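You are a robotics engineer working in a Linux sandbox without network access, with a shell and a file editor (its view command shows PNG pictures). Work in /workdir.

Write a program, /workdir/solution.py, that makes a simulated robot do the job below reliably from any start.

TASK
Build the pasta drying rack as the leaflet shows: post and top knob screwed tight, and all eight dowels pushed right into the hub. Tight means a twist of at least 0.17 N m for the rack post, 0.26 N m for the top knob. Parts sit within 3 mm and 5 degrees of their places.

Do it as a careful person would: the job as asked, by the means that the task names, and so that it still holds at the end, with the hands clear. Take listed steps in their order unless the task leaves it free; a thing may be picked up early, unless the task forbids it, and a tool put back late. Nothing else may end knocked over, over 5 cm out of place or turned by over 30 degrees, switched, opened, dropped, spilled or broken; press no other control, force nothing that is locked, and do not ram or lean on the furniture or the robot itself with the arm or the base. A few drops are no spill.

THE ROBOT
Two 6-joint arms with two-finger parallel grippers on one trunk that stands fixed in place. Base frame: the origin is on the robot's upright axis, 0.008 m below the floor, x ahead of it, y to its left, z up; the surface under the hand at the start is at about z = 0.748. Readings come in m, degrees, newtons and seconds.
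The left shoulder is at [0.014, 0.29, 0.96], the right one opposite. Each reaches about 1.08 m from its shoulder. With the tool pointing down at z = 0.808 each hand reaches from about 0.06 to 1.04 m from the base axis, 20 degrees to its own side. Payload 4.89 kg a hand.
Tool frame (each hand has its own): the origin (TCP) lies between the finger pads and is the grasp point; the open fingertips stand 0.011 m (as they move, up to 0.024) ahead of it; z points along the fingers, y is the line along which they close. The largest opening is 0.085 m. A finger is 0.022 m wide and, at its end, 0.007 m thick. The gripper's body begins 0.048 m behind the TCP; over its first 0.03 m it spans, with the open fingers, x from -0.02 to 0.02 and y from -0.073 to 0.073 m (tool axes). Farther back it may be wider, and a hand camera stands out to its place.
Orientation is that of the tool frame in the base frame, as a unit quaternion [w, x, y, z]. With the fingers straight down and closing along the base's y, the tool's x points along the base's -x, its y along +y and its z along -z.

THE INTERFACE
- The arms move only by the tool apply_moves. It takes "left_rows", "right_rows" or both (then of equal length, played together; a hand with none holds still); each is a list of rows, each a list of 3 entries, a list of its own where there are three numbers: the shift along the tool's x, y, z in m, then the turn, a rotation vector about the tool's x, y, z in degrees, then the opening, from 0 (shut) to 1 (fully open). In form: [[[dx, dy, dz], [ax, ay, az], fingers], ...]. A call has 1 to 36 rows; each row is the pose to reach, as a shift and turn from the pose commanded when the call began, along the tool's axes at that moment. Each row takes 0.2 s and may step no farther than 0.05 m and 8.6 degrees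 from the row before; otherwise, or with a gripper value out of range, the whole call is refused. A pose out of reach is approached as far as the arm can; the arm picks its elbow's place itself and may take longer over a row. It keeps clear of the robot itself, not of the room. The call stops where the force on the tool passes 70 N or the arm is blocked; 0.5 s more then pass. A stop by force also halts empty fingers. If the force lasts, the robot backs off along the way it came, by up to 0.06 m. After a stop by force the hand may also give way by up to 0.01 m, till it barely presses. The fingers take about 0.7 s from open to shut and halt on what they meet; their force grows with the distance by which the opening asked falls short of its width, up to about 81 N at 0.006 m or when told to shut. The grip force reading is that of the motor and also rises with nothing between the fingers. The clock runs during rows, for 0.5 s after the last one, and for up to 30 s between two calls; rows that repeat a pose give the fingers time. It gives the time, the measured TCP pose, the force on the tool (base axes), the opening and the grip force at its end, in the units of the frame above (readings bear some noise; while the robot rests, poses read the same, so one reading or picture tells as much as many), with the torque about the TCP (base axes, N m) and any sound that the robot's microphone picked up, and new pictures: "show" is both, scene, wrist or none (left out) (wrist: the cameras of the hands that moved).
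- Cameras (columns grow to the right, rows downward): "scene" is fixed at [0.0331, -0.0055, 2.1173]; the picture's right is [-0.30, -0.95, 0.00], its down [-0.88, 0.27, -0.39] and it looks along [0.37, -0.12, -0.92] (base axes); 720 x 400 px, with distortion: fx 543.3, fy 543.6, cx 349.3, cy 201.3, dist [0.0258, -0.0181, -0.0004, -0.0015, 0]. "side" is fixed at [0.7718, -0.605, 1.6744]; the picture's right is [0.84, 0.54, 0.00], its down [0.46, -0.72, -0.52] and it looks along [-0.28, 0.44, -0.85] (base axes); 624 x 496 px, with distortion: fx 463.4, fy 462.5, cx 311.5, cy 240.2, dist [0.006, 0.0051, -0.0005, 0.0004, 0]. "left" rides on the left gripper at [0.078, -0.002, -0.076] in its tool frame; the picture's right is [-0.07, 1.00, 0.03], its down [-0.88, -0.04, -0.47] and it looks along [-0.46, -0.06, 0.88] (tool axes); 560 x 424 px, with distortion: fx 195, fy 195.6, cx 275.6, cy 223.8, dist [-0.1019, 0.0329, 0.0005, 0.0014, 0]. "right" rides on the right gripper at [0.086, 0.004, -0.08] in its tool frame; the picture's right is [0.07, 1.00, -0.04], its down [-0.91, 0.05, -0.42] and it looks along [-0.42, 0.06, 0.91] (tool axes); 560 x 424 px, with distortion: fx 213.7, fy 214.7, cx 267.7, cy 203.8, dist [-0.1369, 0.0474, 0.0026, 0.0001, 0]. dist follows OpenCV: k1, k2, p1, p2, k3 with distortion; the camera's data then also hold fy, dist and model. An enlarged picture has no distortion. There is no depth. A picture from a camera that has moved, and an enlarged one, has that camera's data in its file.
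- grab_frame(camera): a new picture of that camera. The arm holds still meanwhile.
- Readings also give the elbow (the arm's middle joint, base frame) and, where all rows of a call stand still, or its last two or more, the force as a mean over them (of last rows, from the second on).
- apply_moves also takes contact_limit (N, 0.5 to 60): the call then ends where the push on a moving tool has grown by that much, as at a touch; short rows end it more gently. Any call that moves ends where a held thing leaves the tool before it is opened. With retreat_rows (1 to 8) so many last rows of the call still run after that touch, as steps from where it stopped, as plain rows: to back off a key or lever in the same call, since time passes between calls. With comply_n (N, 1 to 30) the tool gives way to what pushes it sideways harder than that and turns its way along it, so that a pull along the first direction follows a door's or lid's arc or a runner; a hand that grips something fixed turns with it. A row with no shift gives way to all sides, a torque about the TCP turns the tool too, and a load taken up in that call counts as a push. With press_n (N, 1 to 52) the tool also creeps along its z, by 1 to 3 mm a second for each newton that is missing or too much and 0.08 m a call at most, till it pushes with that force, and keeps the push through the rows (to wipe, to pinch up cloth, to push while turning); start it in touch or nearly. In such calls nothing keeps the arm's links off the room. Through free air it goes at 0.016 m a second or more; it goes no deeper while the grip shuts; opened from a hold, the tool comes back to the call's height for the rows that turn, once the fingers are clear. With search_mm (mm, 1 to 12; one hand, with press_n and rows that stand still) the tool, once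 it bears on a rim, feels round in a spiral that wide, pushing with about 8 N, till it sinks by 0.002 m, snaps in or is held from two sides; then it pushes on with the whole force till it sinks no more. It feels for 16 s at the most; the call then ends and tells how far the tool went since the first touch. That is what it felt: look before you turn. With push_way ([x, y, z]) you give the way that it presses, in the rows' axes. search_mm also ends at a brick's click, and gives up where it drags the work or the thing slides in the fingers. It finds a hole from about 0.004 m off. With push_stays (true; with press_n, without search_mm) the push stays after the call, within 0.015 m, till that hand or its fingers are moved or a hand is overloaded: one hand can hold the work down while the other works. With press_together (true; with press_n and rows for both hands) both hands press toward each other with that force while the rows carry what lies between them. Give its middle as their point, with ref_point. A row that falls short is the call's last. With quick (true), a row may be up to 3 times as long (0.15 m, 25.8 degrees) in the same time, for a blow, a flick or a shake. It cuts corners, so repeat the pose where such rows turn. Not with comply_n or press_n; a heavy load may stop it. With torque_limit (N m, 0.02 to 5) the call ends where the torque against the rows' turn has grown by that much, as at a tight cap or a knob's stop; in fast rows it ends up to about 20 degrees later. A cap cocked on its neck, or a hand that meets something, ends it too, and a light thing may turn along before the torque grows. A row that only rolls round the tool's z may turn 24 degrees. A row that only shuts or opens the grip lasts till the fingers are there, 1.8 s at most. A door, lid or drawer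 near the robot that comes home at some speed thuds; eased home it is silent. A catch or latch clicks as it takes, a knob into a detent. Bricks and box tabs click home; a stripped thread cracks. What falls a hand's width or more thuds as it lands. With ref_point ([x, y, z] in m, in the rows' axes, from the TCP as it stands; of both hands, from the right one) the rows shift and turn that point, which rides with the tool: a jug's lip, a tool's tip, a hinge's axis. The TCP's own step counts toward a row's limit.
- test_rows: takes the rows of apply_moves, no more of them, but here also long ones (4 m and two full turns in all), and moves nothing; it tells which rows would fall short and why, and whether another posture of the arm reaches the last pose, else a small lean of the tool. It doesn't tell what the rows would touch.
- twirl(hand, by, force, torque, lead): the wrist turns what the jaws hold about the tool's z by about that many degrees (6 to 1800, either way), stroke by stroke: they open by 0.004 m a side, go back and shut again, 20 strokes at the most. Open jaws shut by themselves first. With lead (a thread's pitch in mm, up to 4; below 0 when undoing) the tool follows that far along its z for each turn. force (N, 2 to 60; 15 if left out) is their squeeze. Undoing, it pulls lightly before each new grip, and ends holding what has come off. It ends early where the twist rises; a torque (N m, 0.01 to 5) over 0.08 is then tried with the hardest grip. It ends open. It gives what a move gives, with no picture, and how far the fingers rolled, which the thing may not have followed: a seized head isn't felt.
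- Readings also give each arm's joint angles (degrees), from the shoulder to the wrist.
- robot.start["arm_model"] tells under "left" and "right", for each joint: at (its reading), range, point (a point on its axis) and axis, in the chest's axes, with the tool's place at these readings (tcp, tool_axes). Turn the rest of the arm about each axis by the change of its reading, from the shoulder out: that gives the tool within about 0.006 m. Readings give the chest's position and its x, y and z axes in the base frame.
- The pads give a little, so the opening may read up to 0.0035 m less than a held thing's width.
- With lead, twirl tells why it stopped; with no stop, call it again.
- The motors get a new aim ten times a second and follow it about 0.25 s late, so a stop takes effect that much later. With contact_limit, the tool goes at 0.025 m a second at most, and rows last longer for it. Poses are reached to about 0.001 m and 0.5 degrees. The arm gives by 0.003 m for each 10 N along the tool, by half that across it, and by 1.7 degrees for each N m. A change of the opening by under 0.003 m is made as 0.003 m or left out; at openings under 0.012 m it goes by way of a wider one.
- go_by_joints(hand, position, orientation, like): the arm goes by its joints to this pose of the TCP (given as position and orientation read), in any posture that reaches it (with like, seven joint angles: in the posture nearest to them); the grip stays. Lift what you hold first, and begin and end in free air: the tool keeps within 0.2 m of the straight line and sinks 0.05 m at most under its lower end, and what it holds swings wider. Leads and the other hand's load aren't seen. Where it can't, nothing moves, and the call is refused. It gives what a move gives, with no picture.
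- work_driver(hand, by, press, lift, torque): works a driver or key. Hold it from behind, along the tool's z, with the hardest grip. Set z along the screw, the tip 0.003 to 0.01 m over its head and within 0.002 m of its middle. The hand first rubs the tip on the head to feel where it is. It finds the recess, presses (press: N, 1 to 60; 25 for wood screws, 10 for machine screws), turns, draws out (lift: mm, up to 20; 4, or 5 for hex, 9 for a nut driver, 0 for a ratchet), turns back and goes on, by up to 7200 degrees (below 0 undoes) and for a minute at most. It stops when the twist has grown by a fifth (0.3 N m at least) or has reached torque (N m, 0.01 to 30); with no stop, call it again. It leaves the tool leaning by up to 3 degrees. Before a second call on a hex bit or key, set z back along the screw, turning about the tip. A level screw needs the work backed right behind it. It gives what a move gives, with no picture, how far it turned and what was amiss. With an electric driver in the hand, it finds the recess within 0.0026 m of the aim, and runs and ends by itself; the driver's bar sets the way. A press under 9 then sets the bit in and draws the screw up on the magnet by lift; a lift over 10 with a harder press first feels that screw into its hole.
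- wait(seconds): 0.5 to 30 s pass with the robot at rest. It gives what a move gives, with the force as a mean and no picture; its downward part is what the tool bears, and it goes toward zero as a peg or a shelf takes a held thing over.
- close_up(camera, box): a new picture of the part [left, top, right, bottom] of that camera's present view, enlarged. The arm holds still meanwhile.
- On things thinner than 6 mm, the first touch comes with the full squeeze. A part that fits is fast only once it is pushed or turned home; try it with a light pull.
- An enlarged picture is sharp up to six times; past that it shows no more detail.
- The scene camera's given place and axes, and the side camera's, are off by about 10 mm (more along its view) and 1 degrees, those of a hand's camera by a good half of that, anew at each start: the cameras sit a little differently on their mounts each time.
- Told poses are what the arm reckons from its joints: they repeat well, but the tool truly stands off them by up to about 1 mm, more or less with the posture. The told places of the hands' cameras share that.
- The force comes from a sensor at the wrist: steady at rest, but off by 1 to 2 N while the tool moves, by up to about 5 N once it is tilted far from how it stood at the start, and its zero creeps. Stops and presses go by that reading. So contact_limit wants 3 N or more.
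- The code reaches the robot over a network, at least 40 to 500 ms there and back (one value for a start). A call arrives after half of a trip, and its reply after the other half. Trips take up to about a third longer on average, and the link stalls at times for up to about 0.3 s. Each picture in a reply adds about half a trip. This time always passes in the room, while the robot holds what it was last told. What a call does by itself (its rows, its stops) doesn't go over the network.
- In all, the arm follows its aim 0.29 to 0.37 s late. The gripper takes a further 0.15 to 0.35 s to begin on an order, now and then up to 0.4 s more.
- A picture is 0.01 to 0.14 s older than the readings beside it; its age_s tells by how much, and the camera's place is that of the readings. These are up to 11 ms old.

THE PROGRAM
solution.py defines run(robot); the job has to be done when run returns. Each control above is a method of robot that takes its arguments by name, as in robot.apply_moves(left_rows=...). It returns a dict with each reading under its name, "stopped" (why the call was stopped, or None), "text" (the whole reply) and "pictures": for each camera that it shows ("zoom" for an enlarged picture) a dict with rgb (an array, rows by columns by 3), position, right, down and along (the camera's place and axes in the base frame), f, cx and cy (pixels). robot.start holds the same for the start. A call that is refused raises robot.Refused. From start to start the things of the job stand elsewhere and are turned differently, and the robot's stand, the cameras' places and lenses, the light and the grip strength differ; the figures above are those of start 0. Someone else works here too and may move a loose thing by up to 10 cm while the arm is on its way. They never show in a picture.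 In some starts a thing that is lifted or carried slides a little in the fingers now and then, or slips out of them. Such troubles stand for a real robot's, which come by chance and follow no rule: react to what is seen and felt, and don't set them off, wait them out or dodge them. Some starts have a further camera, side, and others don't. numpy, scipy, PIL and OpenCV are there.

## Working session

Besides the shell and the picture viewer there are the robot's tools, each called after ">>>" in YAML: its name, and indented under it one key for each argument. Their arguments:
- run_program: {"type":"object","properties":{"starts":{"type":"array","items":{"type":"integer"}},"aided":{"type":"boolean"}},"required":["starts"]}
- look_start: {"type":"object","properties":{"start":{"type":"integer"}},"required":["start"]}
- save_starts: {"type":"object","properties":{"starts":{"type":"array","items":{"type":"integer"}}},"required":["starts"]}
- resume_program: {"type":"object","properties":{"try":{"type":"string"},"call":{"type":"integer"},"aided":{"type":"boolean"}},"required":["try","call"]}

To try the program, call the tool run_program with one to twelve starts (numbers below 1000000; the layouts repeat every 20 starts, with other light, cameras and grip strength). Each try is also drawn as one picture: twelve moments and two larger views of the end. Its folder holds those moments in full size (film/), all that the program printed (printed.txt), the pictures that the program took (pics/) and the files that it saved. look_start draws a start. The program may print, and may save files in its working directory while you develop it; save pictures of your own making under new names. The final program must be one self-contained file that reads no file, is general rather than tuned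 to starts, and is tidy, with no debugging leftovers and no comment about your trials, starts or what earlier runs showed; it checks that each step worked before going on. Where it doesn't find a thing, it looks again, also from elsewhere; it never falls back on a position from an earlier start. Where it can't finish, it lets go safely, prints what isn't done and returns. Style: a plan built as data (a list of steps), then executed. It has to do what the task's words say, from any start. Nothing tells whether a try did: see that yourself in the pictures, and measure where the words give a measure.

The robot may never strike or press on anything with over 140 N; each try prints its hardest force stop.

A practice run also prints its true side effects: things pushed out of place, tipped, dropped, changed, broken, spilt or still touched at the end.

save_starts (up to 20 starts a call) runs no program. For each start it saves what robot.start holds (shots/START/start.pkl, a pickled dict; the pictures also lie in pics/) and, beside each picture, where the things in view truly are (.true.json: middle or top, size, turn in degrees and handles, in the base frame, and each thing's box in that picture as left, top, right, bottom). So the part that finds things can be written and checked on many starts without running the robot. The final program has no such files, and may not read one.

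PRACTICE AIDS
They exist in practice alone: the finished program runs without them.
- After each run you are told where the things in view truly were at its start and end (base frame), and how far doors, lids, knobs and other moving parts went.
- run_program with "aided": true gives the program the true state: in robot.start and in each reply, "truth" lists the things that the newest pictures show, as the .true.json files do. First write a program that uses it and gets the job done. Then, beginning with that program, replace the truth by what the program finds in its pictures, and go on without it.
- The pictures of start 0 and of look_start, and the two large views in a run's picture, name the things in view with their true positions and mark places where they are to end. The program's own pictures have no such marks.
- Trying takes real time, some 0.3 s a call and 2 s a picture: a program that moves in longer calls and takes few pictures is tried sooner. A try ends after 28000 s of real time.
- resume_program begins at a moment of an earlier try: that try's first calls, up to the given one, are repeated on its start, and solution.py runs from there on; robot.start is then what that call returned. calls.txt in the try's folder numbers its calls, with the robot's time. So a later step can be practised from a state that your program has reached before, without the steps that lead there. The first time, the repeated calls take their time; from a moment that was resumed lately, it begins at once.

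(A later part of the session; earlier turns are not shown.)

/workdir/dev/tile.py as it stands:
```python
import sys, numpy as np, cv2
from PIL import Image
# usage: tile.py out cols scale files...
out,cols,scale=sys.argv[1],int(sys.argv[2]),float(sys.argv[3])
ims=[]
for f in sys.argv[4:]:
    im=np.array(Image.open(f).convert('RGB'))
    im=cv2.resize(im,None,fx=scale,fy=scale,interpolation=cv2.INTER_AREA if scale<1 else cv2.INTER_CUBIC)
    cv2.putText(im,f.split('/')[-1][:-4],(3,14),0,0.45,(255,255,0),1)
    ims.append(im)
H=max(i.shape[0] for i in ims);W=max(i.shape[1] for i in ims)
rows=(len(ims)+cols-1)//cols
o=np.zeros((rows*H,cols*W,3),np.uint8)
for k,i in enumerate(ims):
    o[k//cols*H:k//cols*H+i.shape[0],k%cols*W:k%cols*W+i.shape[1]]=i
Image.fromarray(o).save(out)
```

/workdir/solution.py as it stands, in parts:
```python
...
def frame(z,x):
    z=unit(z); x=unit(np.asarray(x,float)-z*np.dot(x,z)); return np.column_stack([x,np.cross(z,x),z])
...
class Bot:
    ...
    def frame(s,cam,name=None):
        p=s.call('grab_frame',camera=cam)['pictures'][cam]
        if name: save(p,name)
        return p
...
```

View /workdir/viz/t.png

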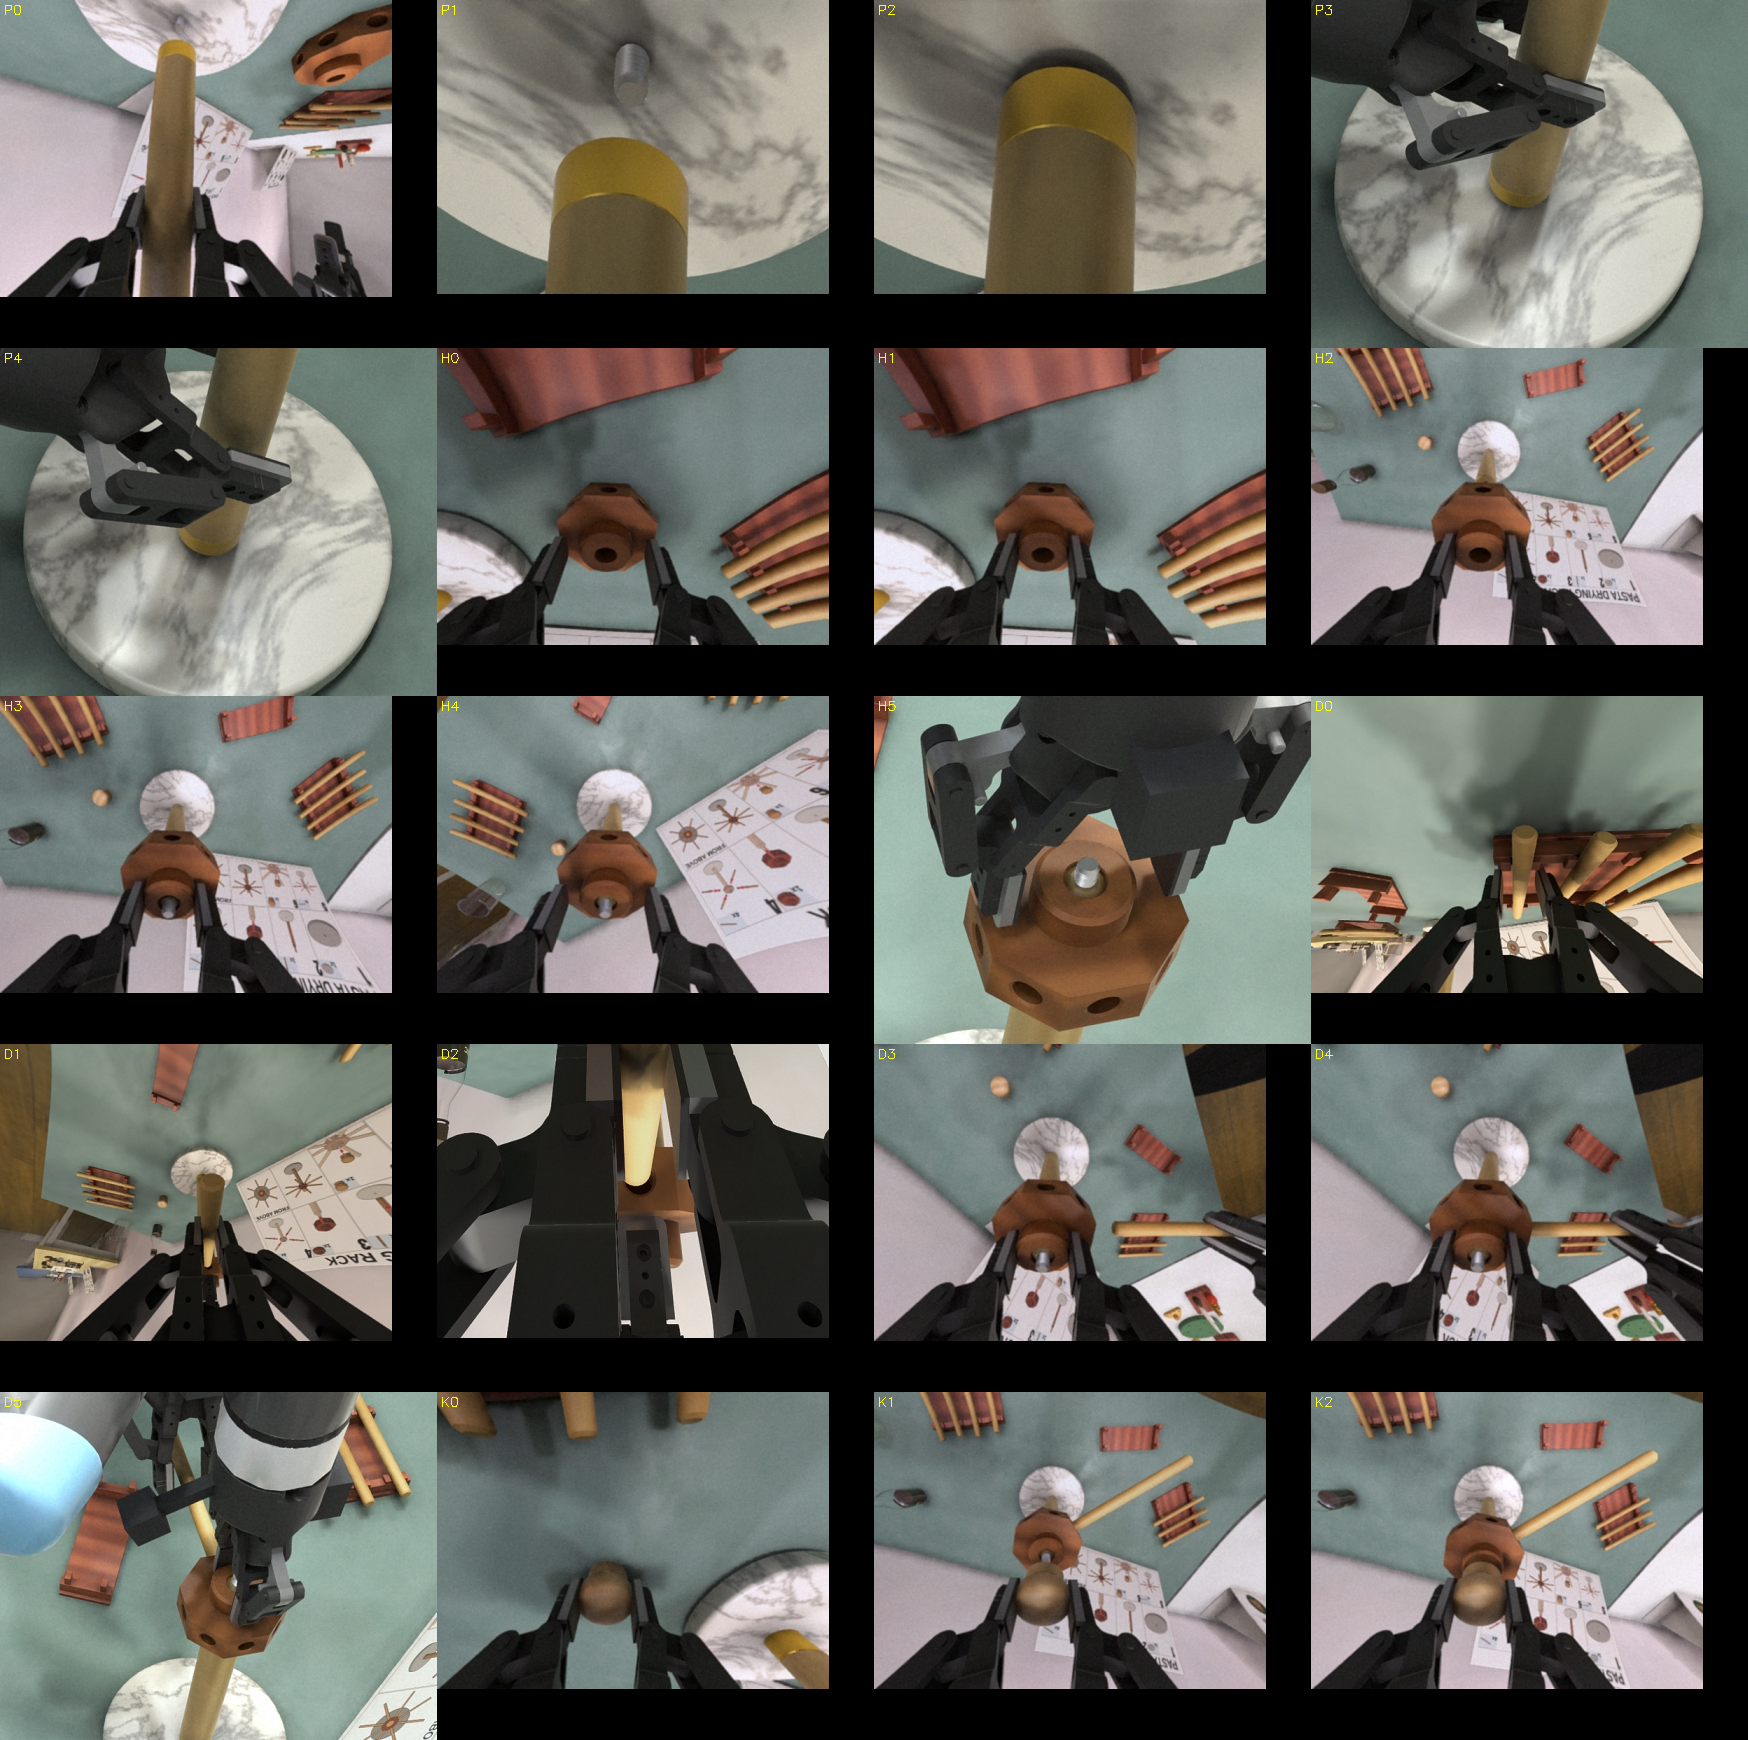

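View /workdir/viz/scenes0.png

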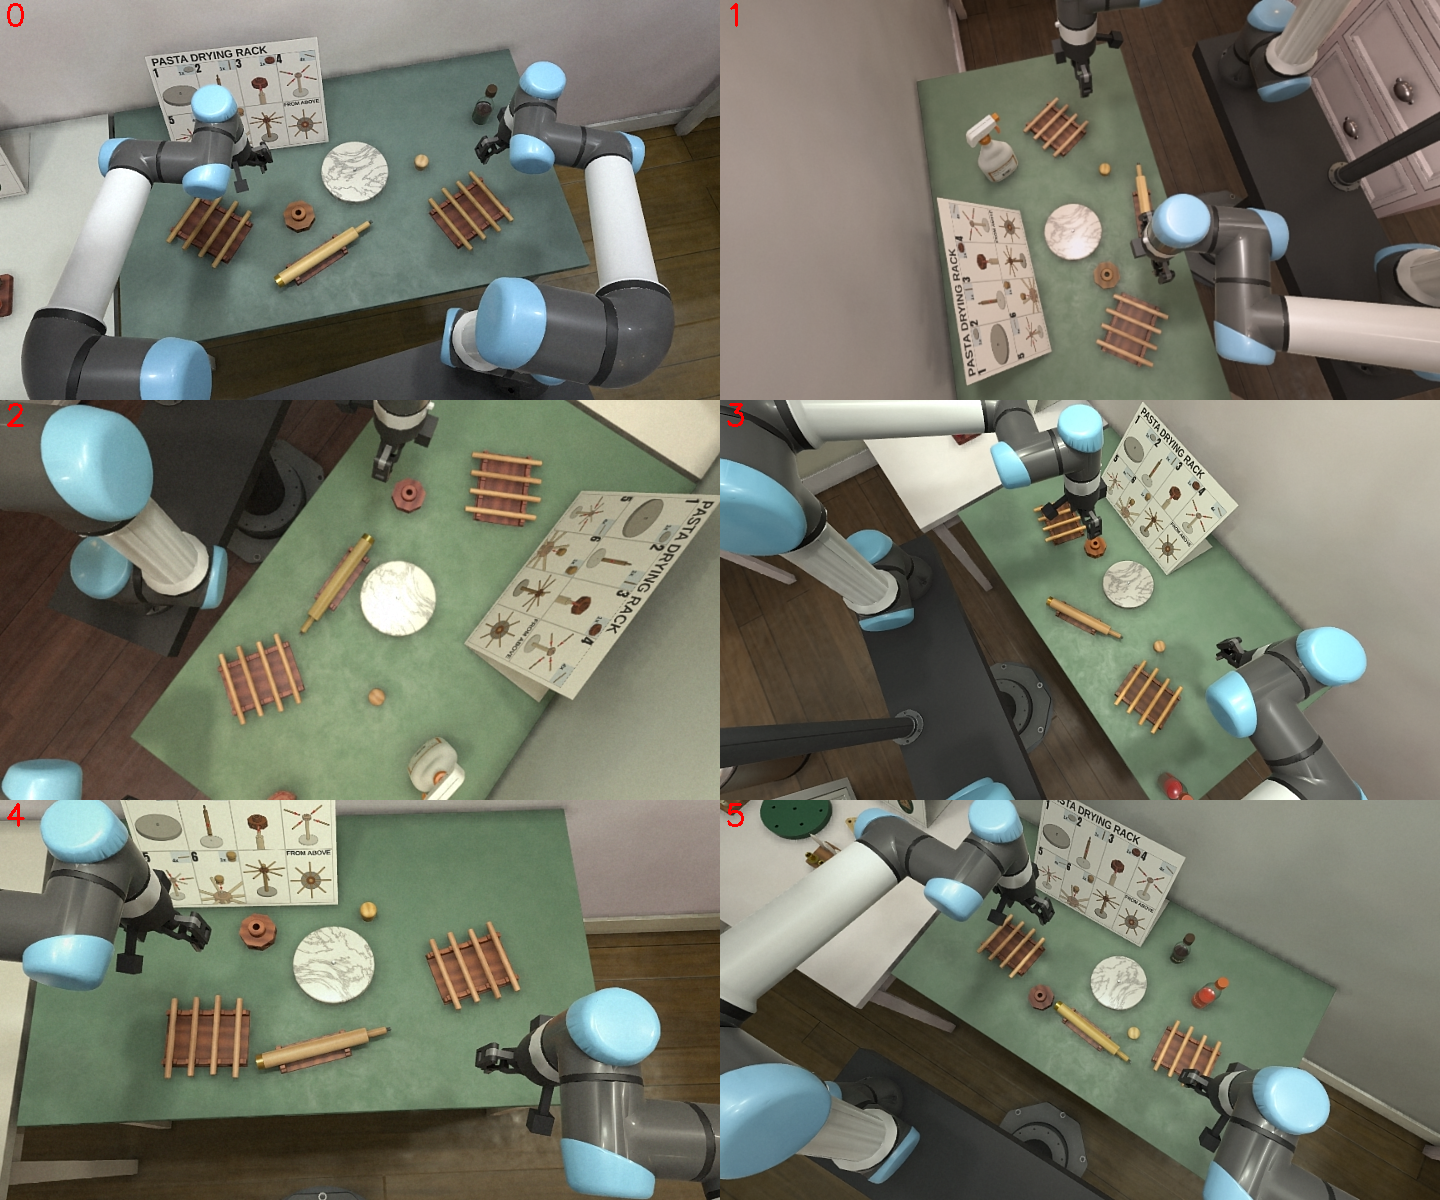

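```bash
cd /workdir && python3 - <<'E'
import pickle, numpy as np
np.set_printoptions(precision=7,suppress=True,linewidth=200)
for f in ['005_start0/P0','005_start0/P1','008_start0/D1','008_start0/D2']:
    p=pickle.load(open('runs/'+f+'.pkl','rb')); print(f,{k:v for k,v in p.items() if k!='rgb'},p['rgb'].shape)
E
cat dev/e5.py | head -60; python3 dev/tile.py viz/t.png 4 0.85 runs/004_start0/{foot1,foot2,grip1,grip2,hub1,knob1,knob2,postend}.png
```

```text
005_start0/P0 {'position': array([ 0.5614, -0.261 ,  0.9148]), 'right': array([-0.626 ,  0.7787, -0.0416]), 'down': array([0.1129, 0.1433, 0.9832]), 'along': array([ 0.7716,  0.6108, -0.1776]), 'f': 213.7, 'cx': 267.7, 'cy': 203.8, 'fy': 214.7, 'dist': array([-0.1369,  0.0474,  0.0026,  0.0001,  0.    ]), 'model': 'radial', 'age_s': 0.127} (424, 560, 3)
005_start0/P1 {'position': array([ 0.5614, -0.261 ,  0.9148]), 'right': array([-0.6259,  0.7788, -0.0416]), 'down': array([0.1129, 0.1433, 0.9832]), 'along': array([ 0.7716,  0.6108, -0.1777]), 'f': 714.3, 'cx': 315.6, 'cy': 721.0, 'age_s': 0.131} (420, 560, 3)
008_start0/D1 {'position': array([ 0.4606, -0.0018,  1.0707]), 'right': array([ 0.7614,  0.6483, -0.0021]), 'down': array([ 0.394 , -0.4601,  0.7956]), 'along': array([ 0.5149, -0.6067, -0.6058]), 'f': 195.0, 'cx': 275.6, 'cy': 223.8, 'fy': 195.6, 'dist': array([-0.1019,  0.0329,  0.0005,  0.0014,  0.    ]), 'model': 'radial', 'age_s': 0.112} (424, 560, 3)
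008_start0/D2 {'position': array([ 0.4606, -0.0017,  1.0707]), 'right': array([ 0.7613,  0.6483, -0.0021]), 'down': array([ 0.3941, -0.4601,  0.7956]), 'along': array([ 0.5149, -0.6066, -0.6059]), 'f': 711.5, 'cx': 207.8, 'cy': -150.6, 'age_s': 0.117} (420, 560, 3)
def dow(b,near):
    b.frame('side')
    t=min(b.thing('drying dowel'),key=lambda t:np.linalg.norm(np.array(t['centre'])-near)); hb=b.thing('rack hub'); ft=b.thing('marble foot')
    print('    dowel',t['centre'],t['yaw'],t['tilt'],t['foot_top_z'],'hub',hb and (hb[0]['centre'],hb[0]['yaw'],hb[0]['tilt'],np.round(np.linalg.norm(np.subtract(t['centre'],hb[0]['centre'])[:2])-0.0865,4)),'foot',ft and (ft[0]['centre'],ft[0]['tilt']))
def run(robot):
    b=Bot(robot); t0=time.time(); ax=np.array([0.659,-0.1975,1.010])
    b.move('right',(ax+0.054*Z,down(45)),hold=2); b.grip('right',0)
    h='left'; c=np.array([0.558,0.164,0.774]); a=hd(-44); R=down(-44,25); g=c-0.025*a; p=g-0.012*R[:,2]
    b.move(h,(p+0.1*Z,R),g=0.35,hold=2); b.move(h,(p,R),step=0.02,hold=2); b.frame(h,'D0'); b.grip(h,0)
    p,R=b.pose(h); tip=c+0.0865*a; off=R.T@(tip-p); off[1]=0
    b.move(h,(p+0.27*Z,R))
    a=hd(-45); R=down(-45,25); hole=ax+0.014*Z-0.039*a; p=hole-R@off
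    b.move(h,(p-0.06*a,R),(p-0.02*a,R),hold=3); pic=b.frame(h,'D1'); b.zoom(h,hole,4,'D2',pic); b.frame('right','D3')
    b.move(h,(p-0.003*a,R),hold=3); dow(b,p)
    for i in range(16):
        b.rel(h,[(R.T@a*0.001,[0,0,0])]+[(R.T@a*0.002,[0,0,0])]*3); r=b.last
        print('  depth',np.round((b.pose(h)[0]-p)@a*1000,1),'F',np.round(np.array(r['left_ft_force'])@a,1),'holder',np.round((b.pose('right')[0]-ax)@a*1000,1),r['right_ft_force'],r['right_ft_torque'])
        if i%4==3: dow(b,p)
        if np.array(r['left_ft_force'])@a<-35: break
    dow(b,p); b.frame('right','D4')
    b.grip(h,0.35); dow(b,p); b.zoom('side',hole,3,'D5')
    print(time.time()-t0); print('\n'*1600)
```

View /workdir/viz/t.png

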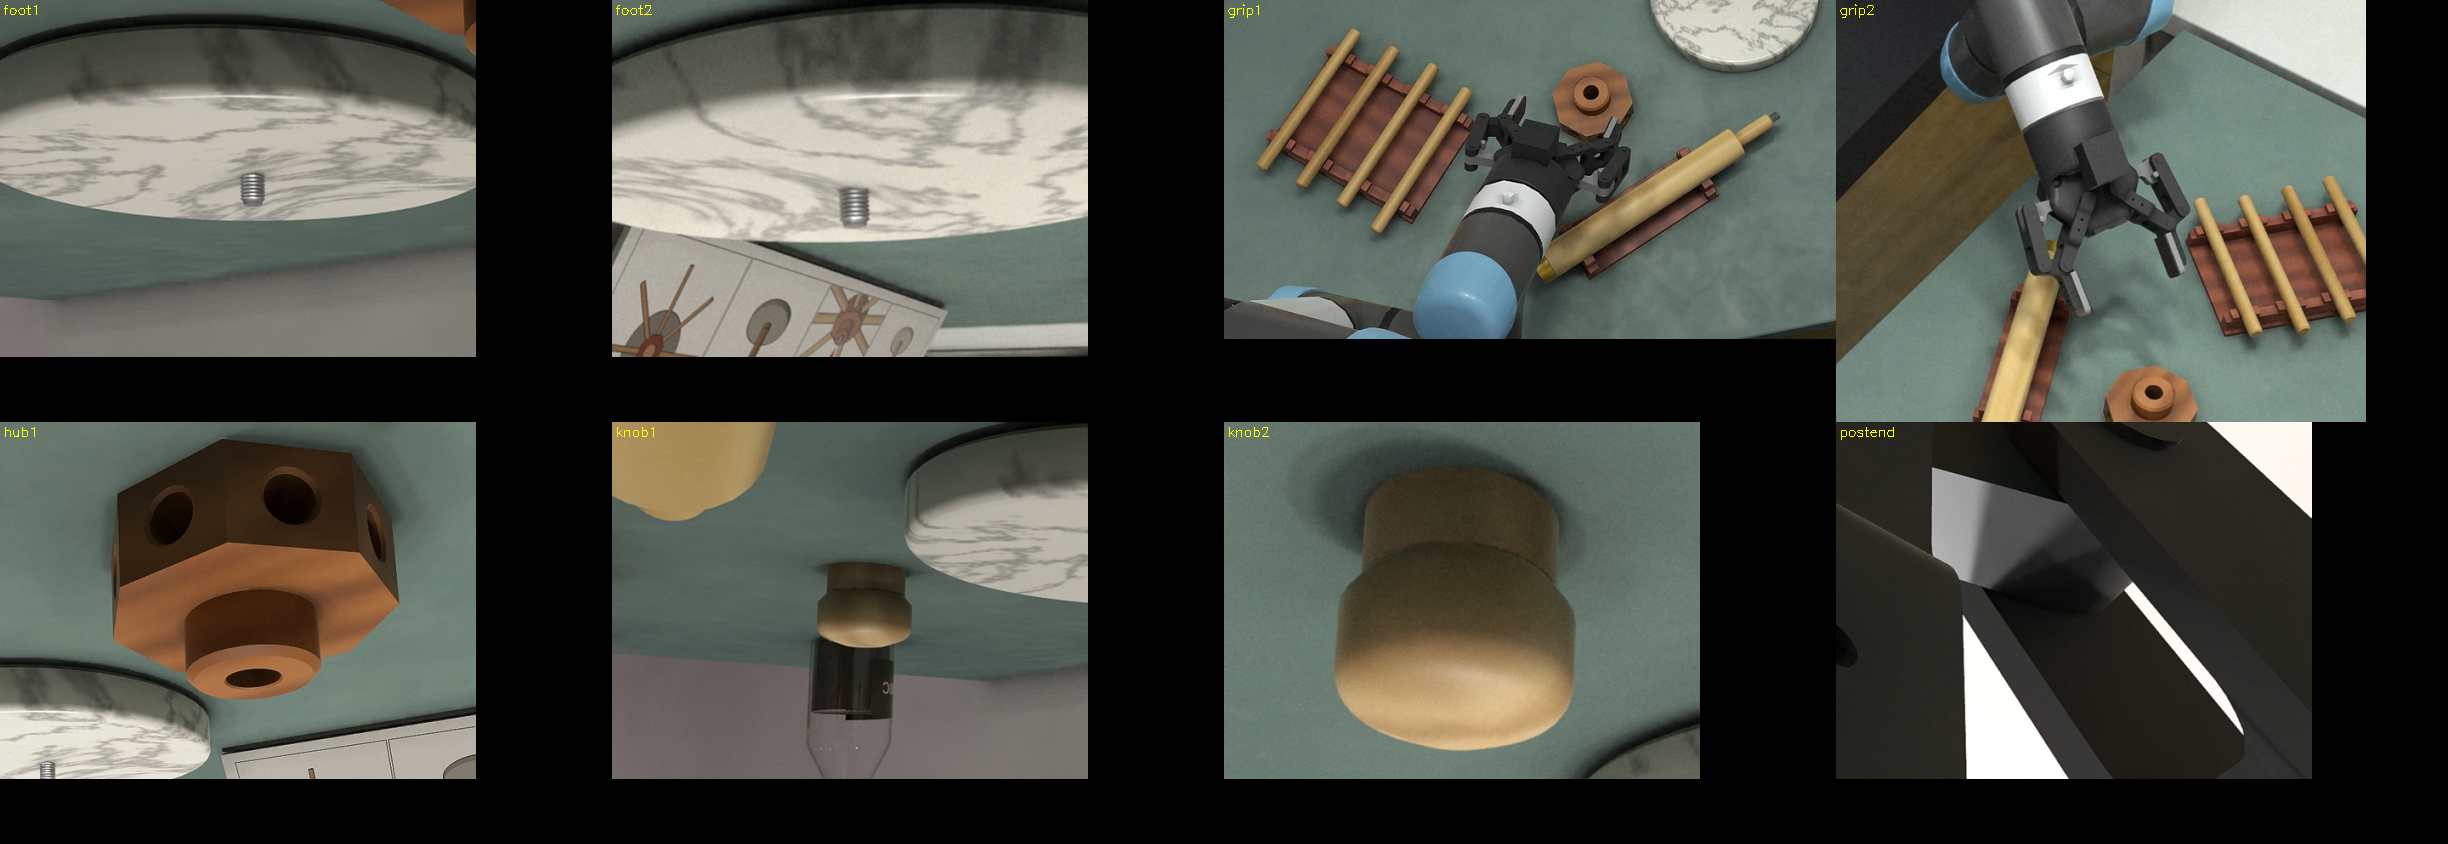

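```bash
mkdir -p /workdir/src && cd /workdir && cat > src/00_head.py <<'E'
"""Builds the pasta drying rack: post, hub, eight dowels and top knob, in the leaflet's order.

Lengths are in metres and angles in degrees. A pose is a 4x4 matrix in the base frame. A part's own z runs
along its axis, from its lower (or leading) end. Part sizes are nominal and are scaled by what the cameras measure.
"""
import itertools
from dataclasses import dataclass, field, replace

import cv2
import numpy as np
from scipy import ndimage
from scipy.optimize import least_squares
from scipy.spatial.transform import Rotation

TABLE_GUESS = 0.745
FULL_OPENING = 0.085
MAX_ROWS = 36


class Setback(Exception):
    """A step did not work out, but may be tried again."""


class Dropped(Setback):
    """The carried part is no longer between the fingers."""


class GiveUp(Exception):
    """The job cannot be finished."""

E
cat > src/10_geometry.py <<'E'

# ---------------------------------------------------------------- geometry

UP = np.array([0.0, 0.0, 1.0])


def norm(v):
    return np.linalg.norm(v, axis=-1)


def unit(v):
    return v / np.maximum(norm(v), 1e-12)[..., None]


def level(v):
    return v * [1.0, 1.0, 0.0]


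def heading(yaw):
    return np.array([np.cos(np.radians(yaw)), np.sin(np.radians(yaw)), 0.0])


def bearing(v):
    return np.degrees(np.arctan2(v[1], v[0]))


def wrap(angle, period=360):
    return (angle + period / 2) % period - period / 2


def rotation(vector):
    return Rotation.from_rotvec(vector, degrees=True).as_matrix()


def rotation_vector(matrix):
    return Rotation.from_matrix(matrix[..., :3, :3]).as_rotvec(degrees=True)


def swing(a, b):
    """Rotation vector of the shortest turn that takes direction a to direction b."""
    axis = np.cross(a, b)
    return unit(axis) * np.degrees(np.arctan2(norm(axis), a @ b))


def pose(position, axes=np.eye(3)):
    result = np.eye(4)
    result[:3, :3], result[:3, 3] = axes, position
    return result


def axes_along(z, x):
    """Axes with the given z, and with x as near to the given one as can be."""
    z = unit(z)
    x = unit(x - z * (x @ z))
    return np.column_stack([x, np.cross(z, x), z])


def leaning(yaw, tilt=0.0):
    """Tool axes with the fingers down and leaning toward yaw by tilt; the camera is behind them."""
    return rotation(UP * yaw) @ rotation([0, 180 - tilt, 0])


def place(frame):
    return frame[..., :3, 3]


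def axis_of(frame):
    return frame[..., :3, 2]


def inverse(frame):
    return np.linalg.inv(frame)


def apply(frame, points):
    return np.asarray(points, float) @ frame[:3, :3].T + frame[:3, 3]


def shifted(frame, by):
    return pose(by) @ frame


def turned(frame, vector, about):
    return pose(about, rotation(vector)) @ pose(-about) @ frame


def nudge(change):
    """Pose for a shift (first three numbers) and a rotation vector (next three)."""
    return pose(change[:3], rotation(change[3:6]))


def line(start, end, step=0.04, turn_step=8.0):
    """Evenly spaced poses from start (left out) to end."""
    shift, turn = place(end) - place(start), rotation_vector(inverse(start) @ end)
    count = int(np.ceil(max(norm(shift) / step, norm(turn) / turn_step, 1)))
    return [pose(place(start) + shift * t, start[:3, :3] @ rotation(turn * t))
            for t in np.arange(1, count + 1) / count]


def balls_along(start, end, radius, count):
    """Rows of x, y, z, radius that stand for a rod."""
    return np.column_stack([np.linspace(start, end, count), np.full(count, radius)])

E
cat > src/20_arm.py <<'E'

# ---------------------------------------------------------------- arm model

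class Arm:
    """Closed-form kinematics of one arm, elbow up, and a ball model of its bulk."""

    JOINTS = [0, 1, 3, 4, 5, 6]
    LINK_RADII = [0.065] * 5 + [0.06] + [0.05] * 5 + [0.055, 0.06, 0.055, 0.055, 0.055, 0.045]

    def __init__(self, model, chest):
        points, axes = (np.array(model[key], float)[self.JOINTS] for key in ("point", "axis"))
        self.mirror = np.array([1.0, np.sign(axes[0, 2]), 1.0])
        self.base = chest + points[0]
        self.upper = norm(np.cross(points[2] - points[1], axes[1]))
        self.fore = norm(np.cross(points[3] - points[2], axes[1]))
        self.offset = abs((points[4] - points[0]) @ axes[1])
        self.wrist = abs((points[5] - points[4]) @ axes[4])
        self.tool = abs((model["tcp"] - points[4]) @ axes[5])
        self.limits = np.array(model["range"], float)[self.JOINTS] + [4, -4]
        self.limits[2, 0] = 16
        self.limits[4] = 22, 158

    def solve(self, tool):
        """Joint angles for a tool pose, or None if it is out of reach."""
        x, z = tool[:3, 0] * self.mirror, axis_of(tool) * self.mirror
        wrist = (place(tool) - self.base) * self.mirror - self.tool * z
        if norm(wrist[:2]) < 1.5 * self.offset:
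            return None
        pan = np.arctan2(wrist[1], wrist[0]) - np.arcsin(self.offset / norm(wrist[:2]))
        out, across = np.array([np.cos(pan), np.sin(pan), 0]), np.array([-np.sin(pan), np.cos(pan), 0])
        dip = np.arctan2(-z @ out, -z[2])
        link = out * np.cos(dip) - UP * np.sin(dip)
        reach, height = (wrist - self.wrist * link) @ out, (wrist - self.wrist * link)[2]
        bend = (reach ** 2 + height ** 2 - self.upper ** 2 - self.fore ** 2) / (2 * self.upper * self.fore)
        if abs(bend) > 1:
            return None
        elbow = np.arccos(bend)
        lift = np.arctan2(reach, height) - np.arctan2(self.fore * np.sin(elbow), self.upper + self.fore * bend)
        roll = np.arctan2(np.cross(x, link) @ z, -link @ x)
        angles = np.degrees([pan, lift, elbow, lift + elbow - dip, np.arccos(np.clip(z @ across, -1, 1)), roll])
        middle = self.limits.mean(axis=1)
        angles = middle + wrap(angles - middle)
        return angles if self.slack(angles) >= 0 else None

    def slack(self, angles):
        """Degrees left to the nearest joint limit."""
        return min((angles - self.limits[:, 0]).min(), (self.limits[:, 1] - angles).min())

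    def forward(self, angles):
        """Tool poses and the centres of the links' balls, for rows of joint angles."""
        pan, lift, elbow, pitch, yaw, roll = np.radians(np.atleast_2d(angles)).T[:, :, None]
        out = np.cos(pan) * [1, 0, 0] + np.sin(pan) * [0, 1, 0]
        across = np.cross(UP, out)
        dip = lift + elbow - pitch
        link = out * np.cos(dip) - UP * np.sin(dip)
        z = across * np.cos(yaw) - (out * np.sin(dip) + UP * np.cos(dip)) * np.sin(yaw)
        x = np.cross(link, z) * np.sin(roll) - link * np.cos(roll)
        bend = self.upper * (out * np.sin(lift) + UP * np.cos(lift))
        fore = self.fore * (out * np.sin(lift + elbow) + UP * np.cos(lift + elbow))
        knuckle = bend + fore + self.offset * across
        wrist = knuckle + self.wrist * link
        centres = [self.offset * across + bend * t for t in np.linspace(0, 1, 5)]
        centres += [bend + fore * t for t in np.linspace(0, 1, 7)]
        centres += [knuckle - 0.015 * link, knuckle + 0.05 * link, wrist - 0.015 * z, wrist + 0.03 * z, wrist + 0.08 * z]
        x, z, tip = x * self.mirror, z * self.mirror, (wrist + self.tool * z) * self.mirror + self.base
        tools = np.tile(np.eye(4), (len(tip), 1, 1))
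        tools[:, :3] = np.stack([x, np.cross(z, x), z, tip], axis=-1)
        return tools, np.stack(centres, axis=1) * self.mirror + self.base

    def balls(self, angles, riders):
        """Centres and radii of the links' balls and of balls that ride with the tool."""
        tools, links = self.forward(angles)
        riding = np.einsum("nij,kj->nki", tools[:, :3, :3], riders[:, :3]) + place(tools)[:, None]
        return np.concatenate([links, riding], axis=1), np.concatenate([self.LINK_RADII, riders[:, 3]])


GRIPPER_BALLS = np.array([[0, 0, -0.125, 0.043], [0, 0, -0.085, 0.04], [0, 0.045, -0.055, 0.028],
                          [0, -0.045, -0.055, 0.028], [0.088, 0, -0.09, 0.03], [-0.045, 0, -0.085, 0.024]])


def finger_balls(opening):
    return np.array([[0, side * (opening / 2 + out), z, radius] for side in (1, -1)
                     for out, z, radius in ((0.012, -0.02, 0.02), (0.003, 0.01, 0.013))])

E
cat > src/30_view.py <<'E'

# ---------------------------------------------------------------- pictures

class Camera:
    """A hand camera: its lens, its told seat on the tool, and the correction found for that seat."""

    def __init__(self, picture, tool):
        self.wide = picture
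        self.seat = inverse(tool) @ told_pose(picture)
        self.correction = np.eye(4)


def told_pose(picture):
    return pose(picture["position"], axes_along(np.array(picture["along"]), np.array(picture["right"])))


class View:
    """One picture of a hand camera, with the geometry to go between pixels and places."""

    def __init__(self, picture, camera, opening, told=None):
        self.rgb, self.camera, self.opening = picture["rgb"], camera, opening
        self.told = told_pose(picture) if told is None else told
        self.tool = self.told @ inverse(camera.seat)
        self.focal = np.array([picture["f"], picture.get("fy", picture["f"])])
        self.middle = np.array([picture["cx"], picture["cy"]])
        self.size = np.array(self.rgb.shape[1::-1])
        self.distortion = picture.get("dist", np.zeros(5))

    @property
    def eye(self):
        return self.told @ self.camera.correction

    def project(self, points):
        local = apply(inverse(self.eye), points)
        flat = np.clip(local[..., :2] / np.maximum(local[..., 2:], 1e-4), -9, 9)
        x, y = flat[..., 0], flat[..., 1]
        k1, k2, p1, p2, k3 = self.distortion
        r2 = np.minimum(x * x + y * y, 4.0)
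        gain = 1 + r2 * (k1 + r2 * (k2 + r2 * k3))
        bent = np.stack([x * gain + 2 * p1 * x * y + p2 * (r2 + 2 * x * x),
                         y * gain + 2 * p2 * x * y + p1 * (r2 + 2 * y * y)], axis=-1)
        return bent * self.focal + self.middle

    def covers(self, pixels, border=2):
        return ((pixels > border) & (pixels < self.size - 1 - border)).all(axis=-1)


def sample(image, pixels):
    """The image's values at a two-dimensional array of pixel places."""
    return cv2.remap(image, pixels.astype(np.float32), None, cv2.INTER_LINEAR, borderMode=cv2.BORDER_REPLICATE)

E
cat > src/60_hand.py <<'E'

# ---------------------------------------------------------------- the robot's hands

class Rig:
    """The robot, its latest readings and its two hands."""

    def __init__(self, robot):
        self.robot, self.reading = robot, robot.start
        self.hands = [Hand(self, side) for side in ("left", "right")]

    def other(self, hand):
        return self.hands[hand is self.hands[0]]

    def play(self, tracks, **options):
        """Takes each hand through its list of poses. Returns why the move was cut short, or None."""
        length = max(map(len, tracks.values()))
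        tracks = {hand: track + track[-1:] * (length - len(track)) for hand, track in tracks.items()}
        for first in range(0, length, MAX_ROWS):
            pieces = {hand: track[first:first + MAX_ROWS] for hand, track in tracks.items()}
            rows = {hand.side + "_rows": hand.rows(piece) for hand, piece in pieces.items()}
            self.reading = self.robot.apply_moves(**rows, **options)
            stopped = self.reading["stopped"]
            for hand, piece in pieces.items():
                hand.aim = hand.now if stopped else piece[-1]
            if stopped:
                return stopped
        return None


class Hand:
    """One arm with its gripper and camera. aim is the pose last commanded, now the one measured."""

    def __init__(self, rig, side):
        self.rig, self.side = rig, side
        self.arm = Arm(rig.reading["arm_model"][side], np.array(rig.reading["chest position"]))
        self.aim, self.opening = self.now, FULL_OPENING
        self.camera = Camera(rig.reading["pictures"][side], self.now)

    def read(self, name):
        return np.array(self.rig.reading[f"{self.side}_{name}"], float)

    @property
    def now(self):
        return pose(self.read("position"), Rotation.from_quat(np.roll(self.read("orientation"), -1)).as_matrix())

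    @property
    def angles(self):
        solved = self.arm.solve(self.now)
        return self.read("joint angles")[Arm.JOINTS] if solved is None else solved

    @property
    def width(self):
        return float(self.read("grip_width"))

    def outward(self, point):
        """The yaw in which this arm reaches for a point."""
        return bearing(point - self.arm.base)

    def rows(self, track):
        rows, last = [], np.zeros(3)
        for step in inverse(self.aim) @ np.array(track):
            turn = rotation_vector(step)
            last = min(turn, turn - 360 * unit(turn), key=lambda option: norm(option - last))
            rows.append([place(step).tolist(), last.tolist(), float(np.clip(self.opening / FULL_OPENING, 0, 1))])
        return rows

    def play(self, track, **options):
        return self.rig.play({self: track}, **options)

    def track_through(self, postures):
        """Tool poses, one a row, along straight lines in joint space."""
        fine = np.vstack([np.linspace(a, b, 2 + int(2 * np.abs(b - a).max())) for a, b in zip(postures, postures[1:])])
        tools = self.arm.forward(fine)[0]
        steps = inverse(tools[:-1]) @ tools[1:]
        effort = np.cumsum(np.maximum(norm(place(steps)) / 0.04, norm(rotation_vector(steps)) / 7.2))
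        marks = np.linspace(0, effort[-1], int(effort[-1]) + 2)[1:-1]
        return list(tools[np.searchsorted(effort, marks)]) + [tools[-1]]

    def picture(self):
        picture = self.rig.robot.grab_frame(camera=self.side)["pictures"][self.side]
        return View(picture, self.camera, self.width)

    def close_up(self, points, margin=12):
        """An enlarged picture that takes in the given points."""
        wide = View(self.camera.wide, self.camera, self.width, told=self.now @ self.camera.seat)
        pixels = np.clip(wide.project(points), 0, wide.size)
        low, high = pixels.min(axis=0) - margin, pixels.max(axis=0) + margin
        half = wide.size / 2 * np.clip(((high - low) / wide.size).max(), 1 / 6, 1)
        centre = np.clip((low + high) / 2, half, wide.size - half)
        box = np.concatenate([centre - half, centre + half]).round().astype(int).tolist()
        picture = self.rig.robot.close_up(camera=self.side, box=box)["pictures"]["zoom"]
        return View(picture, self.camera, self.width)

E
cat > dev/collect.py <<'E'
import pickle, time
def run(robot):
    t0=time.time(); rig=Rig(robot); data={'start':{k:v for k,v in robot.start.items()}, 'views':[]}; truth={}
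    def note(r):
        for t in r.get('truth') or []: truth[(t['name'],tuple(np.round(t['centre'],2)))]=t
    note(robot.start)
    for name in ('grab_frame','close_up'):
        pass
    def snap(h,tag,pts=None):
        if pts is None: r=robot.grab_frame(camera=h.side); p=r['pictures'][h.side]
        else:
            keep={}
            class P:
                def close_up(s,**k):
                    keep['r']=robot.close_up(**k); keep['box']=k['box']; return keep['r']
            rig.robot=P(); h.close_up(pts); rig.robot=robot; r=keep['r']; p=dict(r['pictures']['zoom'],box=keep['box'])
        note(r); data['views'].append(dict(side=h.side,tag=tag,pic=p,tool=h.now,width=h.width,truth=r.get('truth'),q=h.read('joint angles')))
    def track(h,*Ts):
        qs=[h.angles]+[h.arm.solve(T) for T in Ts]; h.aim=h.now
        t=h.track_through(qs); return t+t[-1:]*2
    def go(h,*Ts):
        s=h.play(track(h,*Ts)); e=inverse(Ts[-1])@h.now
        print(h.side,'err',(place(e)*1000).round(1),rotation_vector(e).round(2),'dq',(h.angles-h.read('joint angles')[Arm.JOINTS]).round(2),s,rig.reading['clock'],round(time.time()-t0))
    sg={'left':1,'right':-1}
    park=lambda h:pose([0.48,0.52*sg[h.side],1.2],leaning(0,-8))
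    for tag,f in(('s0',lambda h:pose([0.62,0.2*sg[h.side],1.18],leaning(-25*sg[h.side],-8))),('s1',park)):
        rig.play({h:track(h,shifted(h.now,UP*0.1) if tag=='s0' and h.arm.solve(shifted(h.now,UP*0.1)) is not None else h.now,f(h)) for h in rig.hands})
        for h in rig.hands: snap(h,tag)
    get=lambda n:[t for t in truth.values() if t['name']==n]
    ring=lambda c,r:np.array([c+r*heading(a) for a in range(0,360,30)])
    for h in rig.hands:
        ft=get('marble foot')[-1]; c=np.array([*ft['centre'][:2],ft['foot_top_z'][0]+0.022]); yaw=h.outward(c)
        def aimed(c,d,roll,t0=0,yaw=None):
            for tilt in range(t0,60,5):
                R=leaning(h.outward(c) if yaw is None else yaw,tilt)@rotation([0,0,roll]); T=pose(c-d*R[:,2],R); q=h.arm.solve(T)
                if q is not None and q[2]>30: return T,tilt
        for i,(d,roll,dt) in enumerate([(0.3,-90,0),(0.3,90,0),(0.11,90,0),(0.11,-90,0),(0.11,-60,28),(0.11,0,0)]):
            T,tilt=aimed(c,d,roll,5)
            if dt: T,_=aimed(c,d,roll,tilt+dt)
            go(h,T); snap(h,f'c{i}',ring(c,0.095))
            if i<2: snap(h,f'w{i}')
        T2=pose(c+0.05*UP-0.05*heading(yaw),T[:3,:3]); go(h,T2)
        snap(h,'fingers',apply(h.now,[[x,y,z] for x in(-.011,.011) for y in(-.05,.05) for z in(-.02,.011)]))
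        go(h,aimed(c,0.2,0,5)[0])
        dow=sorted(get('drying dowel'),key=lambda t:-sg[h.side]*t['centre'][1])[1]
        for tag,t,r,d in [('post',get('rack post')[-1],0.15,0.16),('hub',get('rack hub')[-1],0.06,0.09) if h.side=='left' else ('knob',get('top knob')[-1],0.04,0.09),('dowel',dow,0.1,0.12)]:
            p=np.array(t['centre']); y=h.outward(p)
            if tag=='post' and h.side=='left': continue
            if tag=='dowel': y=y+wrap(t['yaw']+90-y,180)
            T,_=aimed(p+0.03*heading(y),d,0,0,y); go(h,aimed(p,0.22,0,10)[0],T); snap(h,tag,ring(p,r)); snap(h,tag+'w'); go(h,aimed(p,0.25,0,10)[0])
        go(h,park(h))
    data['truth']=list(truth.values()); pickle.dump(data,open('data.pkl','wb')); print('real',time.time()-t0,'clock',rig.reading['clock']); print('\n'*1600)
E
cat src/00_head.py src/10_geometry.py src/20_arm.py src/30_view.py src/60_hand.py dev/collect.py > solution.py
python3 - <<'E'
import pickle,numpy as np
from solution import *
class R: start=pickle.load(open('shots/0/start.pkl','rb'))
rig=Rig(R)
for h in rig.hands:
    a=h.arm; print(a.base,a.upper,a.fore,a.offset,a.wrist,a.tool,h.angles,h.read('joint angles'))
    T=pose([0.6,0.1,1.0],leaning(20,30)@rotation([5,0,70])); q=a.solve(T); print(q,np.abs(a.forward(q)[0][0]-T).max())
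    sg=1 if h.side=='left' else -1
    print(a.solve(pose([0.62,0.2*sg,1.18],leaning(-25*sg,-8))),a.solve(pose([0.48,0.52*sg,1.2],leaning(0,-8))))
print(leaning(0,30))
P=np.array([[*pickle.load(open(f'shots/{s}/start.pkl','rb'))['left_position'],*pickle.load(open(f'shots/{s}/start.pkl','rb'))['right_position']] for s in range(20)]); print(P.min(0),P.max(0))
E
```

```text
[0.06   0.42   0.9602] 0.42496083775385096 0.3919920917991691 0.13396912 0.09996611999999995 0.24201222000000003 [ 19.40868155  21.78956254  84.06436084 105.85392339  90.
  19.40868155] [ 19.4  21.8   0.   84.  105.8  90.   19.4]
[ 24.42961819  13.95338738 106.19628245 143.00660134 105.81332388
 -29.85218724] 3.3306690738754696e-16
[  9.46199611  18.70899894  60.95006924  71.94786108  92.13655859
 -15.39399447] [-29.19077515  -5.44583694  85.36874932  72.92812376  93.89208004
 -28.95281183]
[ 0.06   -0.42    0.9602] 0.4250095043471442 0.39197949063653076 0.13397684 0.10001653999999999 0.24207139 [-27.99744639  -6.31713616 116.14497476 109.82783861  90.
 -27.99744639] [-28.1  -6.3   0.  116.1 109.8  90.  -28.1]
[ 37.37749883  27.70007453  87.1013104  139.97685833 101.57498823
  85.84990006] 9.43689570931383e-16
[  9.46148737  18.70254921  60.95560514  71.94696605  92.13662686
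 -15.39449896] [-29.19125219  -5.44898971  85.36883538  72.92508927  93.89213814
 -28.95328641]
[[-0.8660254  0.         0.5      ]
 [ 0.         1.         0.       ]
 [-0.5        0.        -0.8660254]]
[ 0.471  -0.0727  0.9828  0.3153 -0.7881  0.9864] [ 0.6833  0.4154  1.1013  0.6845 -0.0408  1.0893]
```

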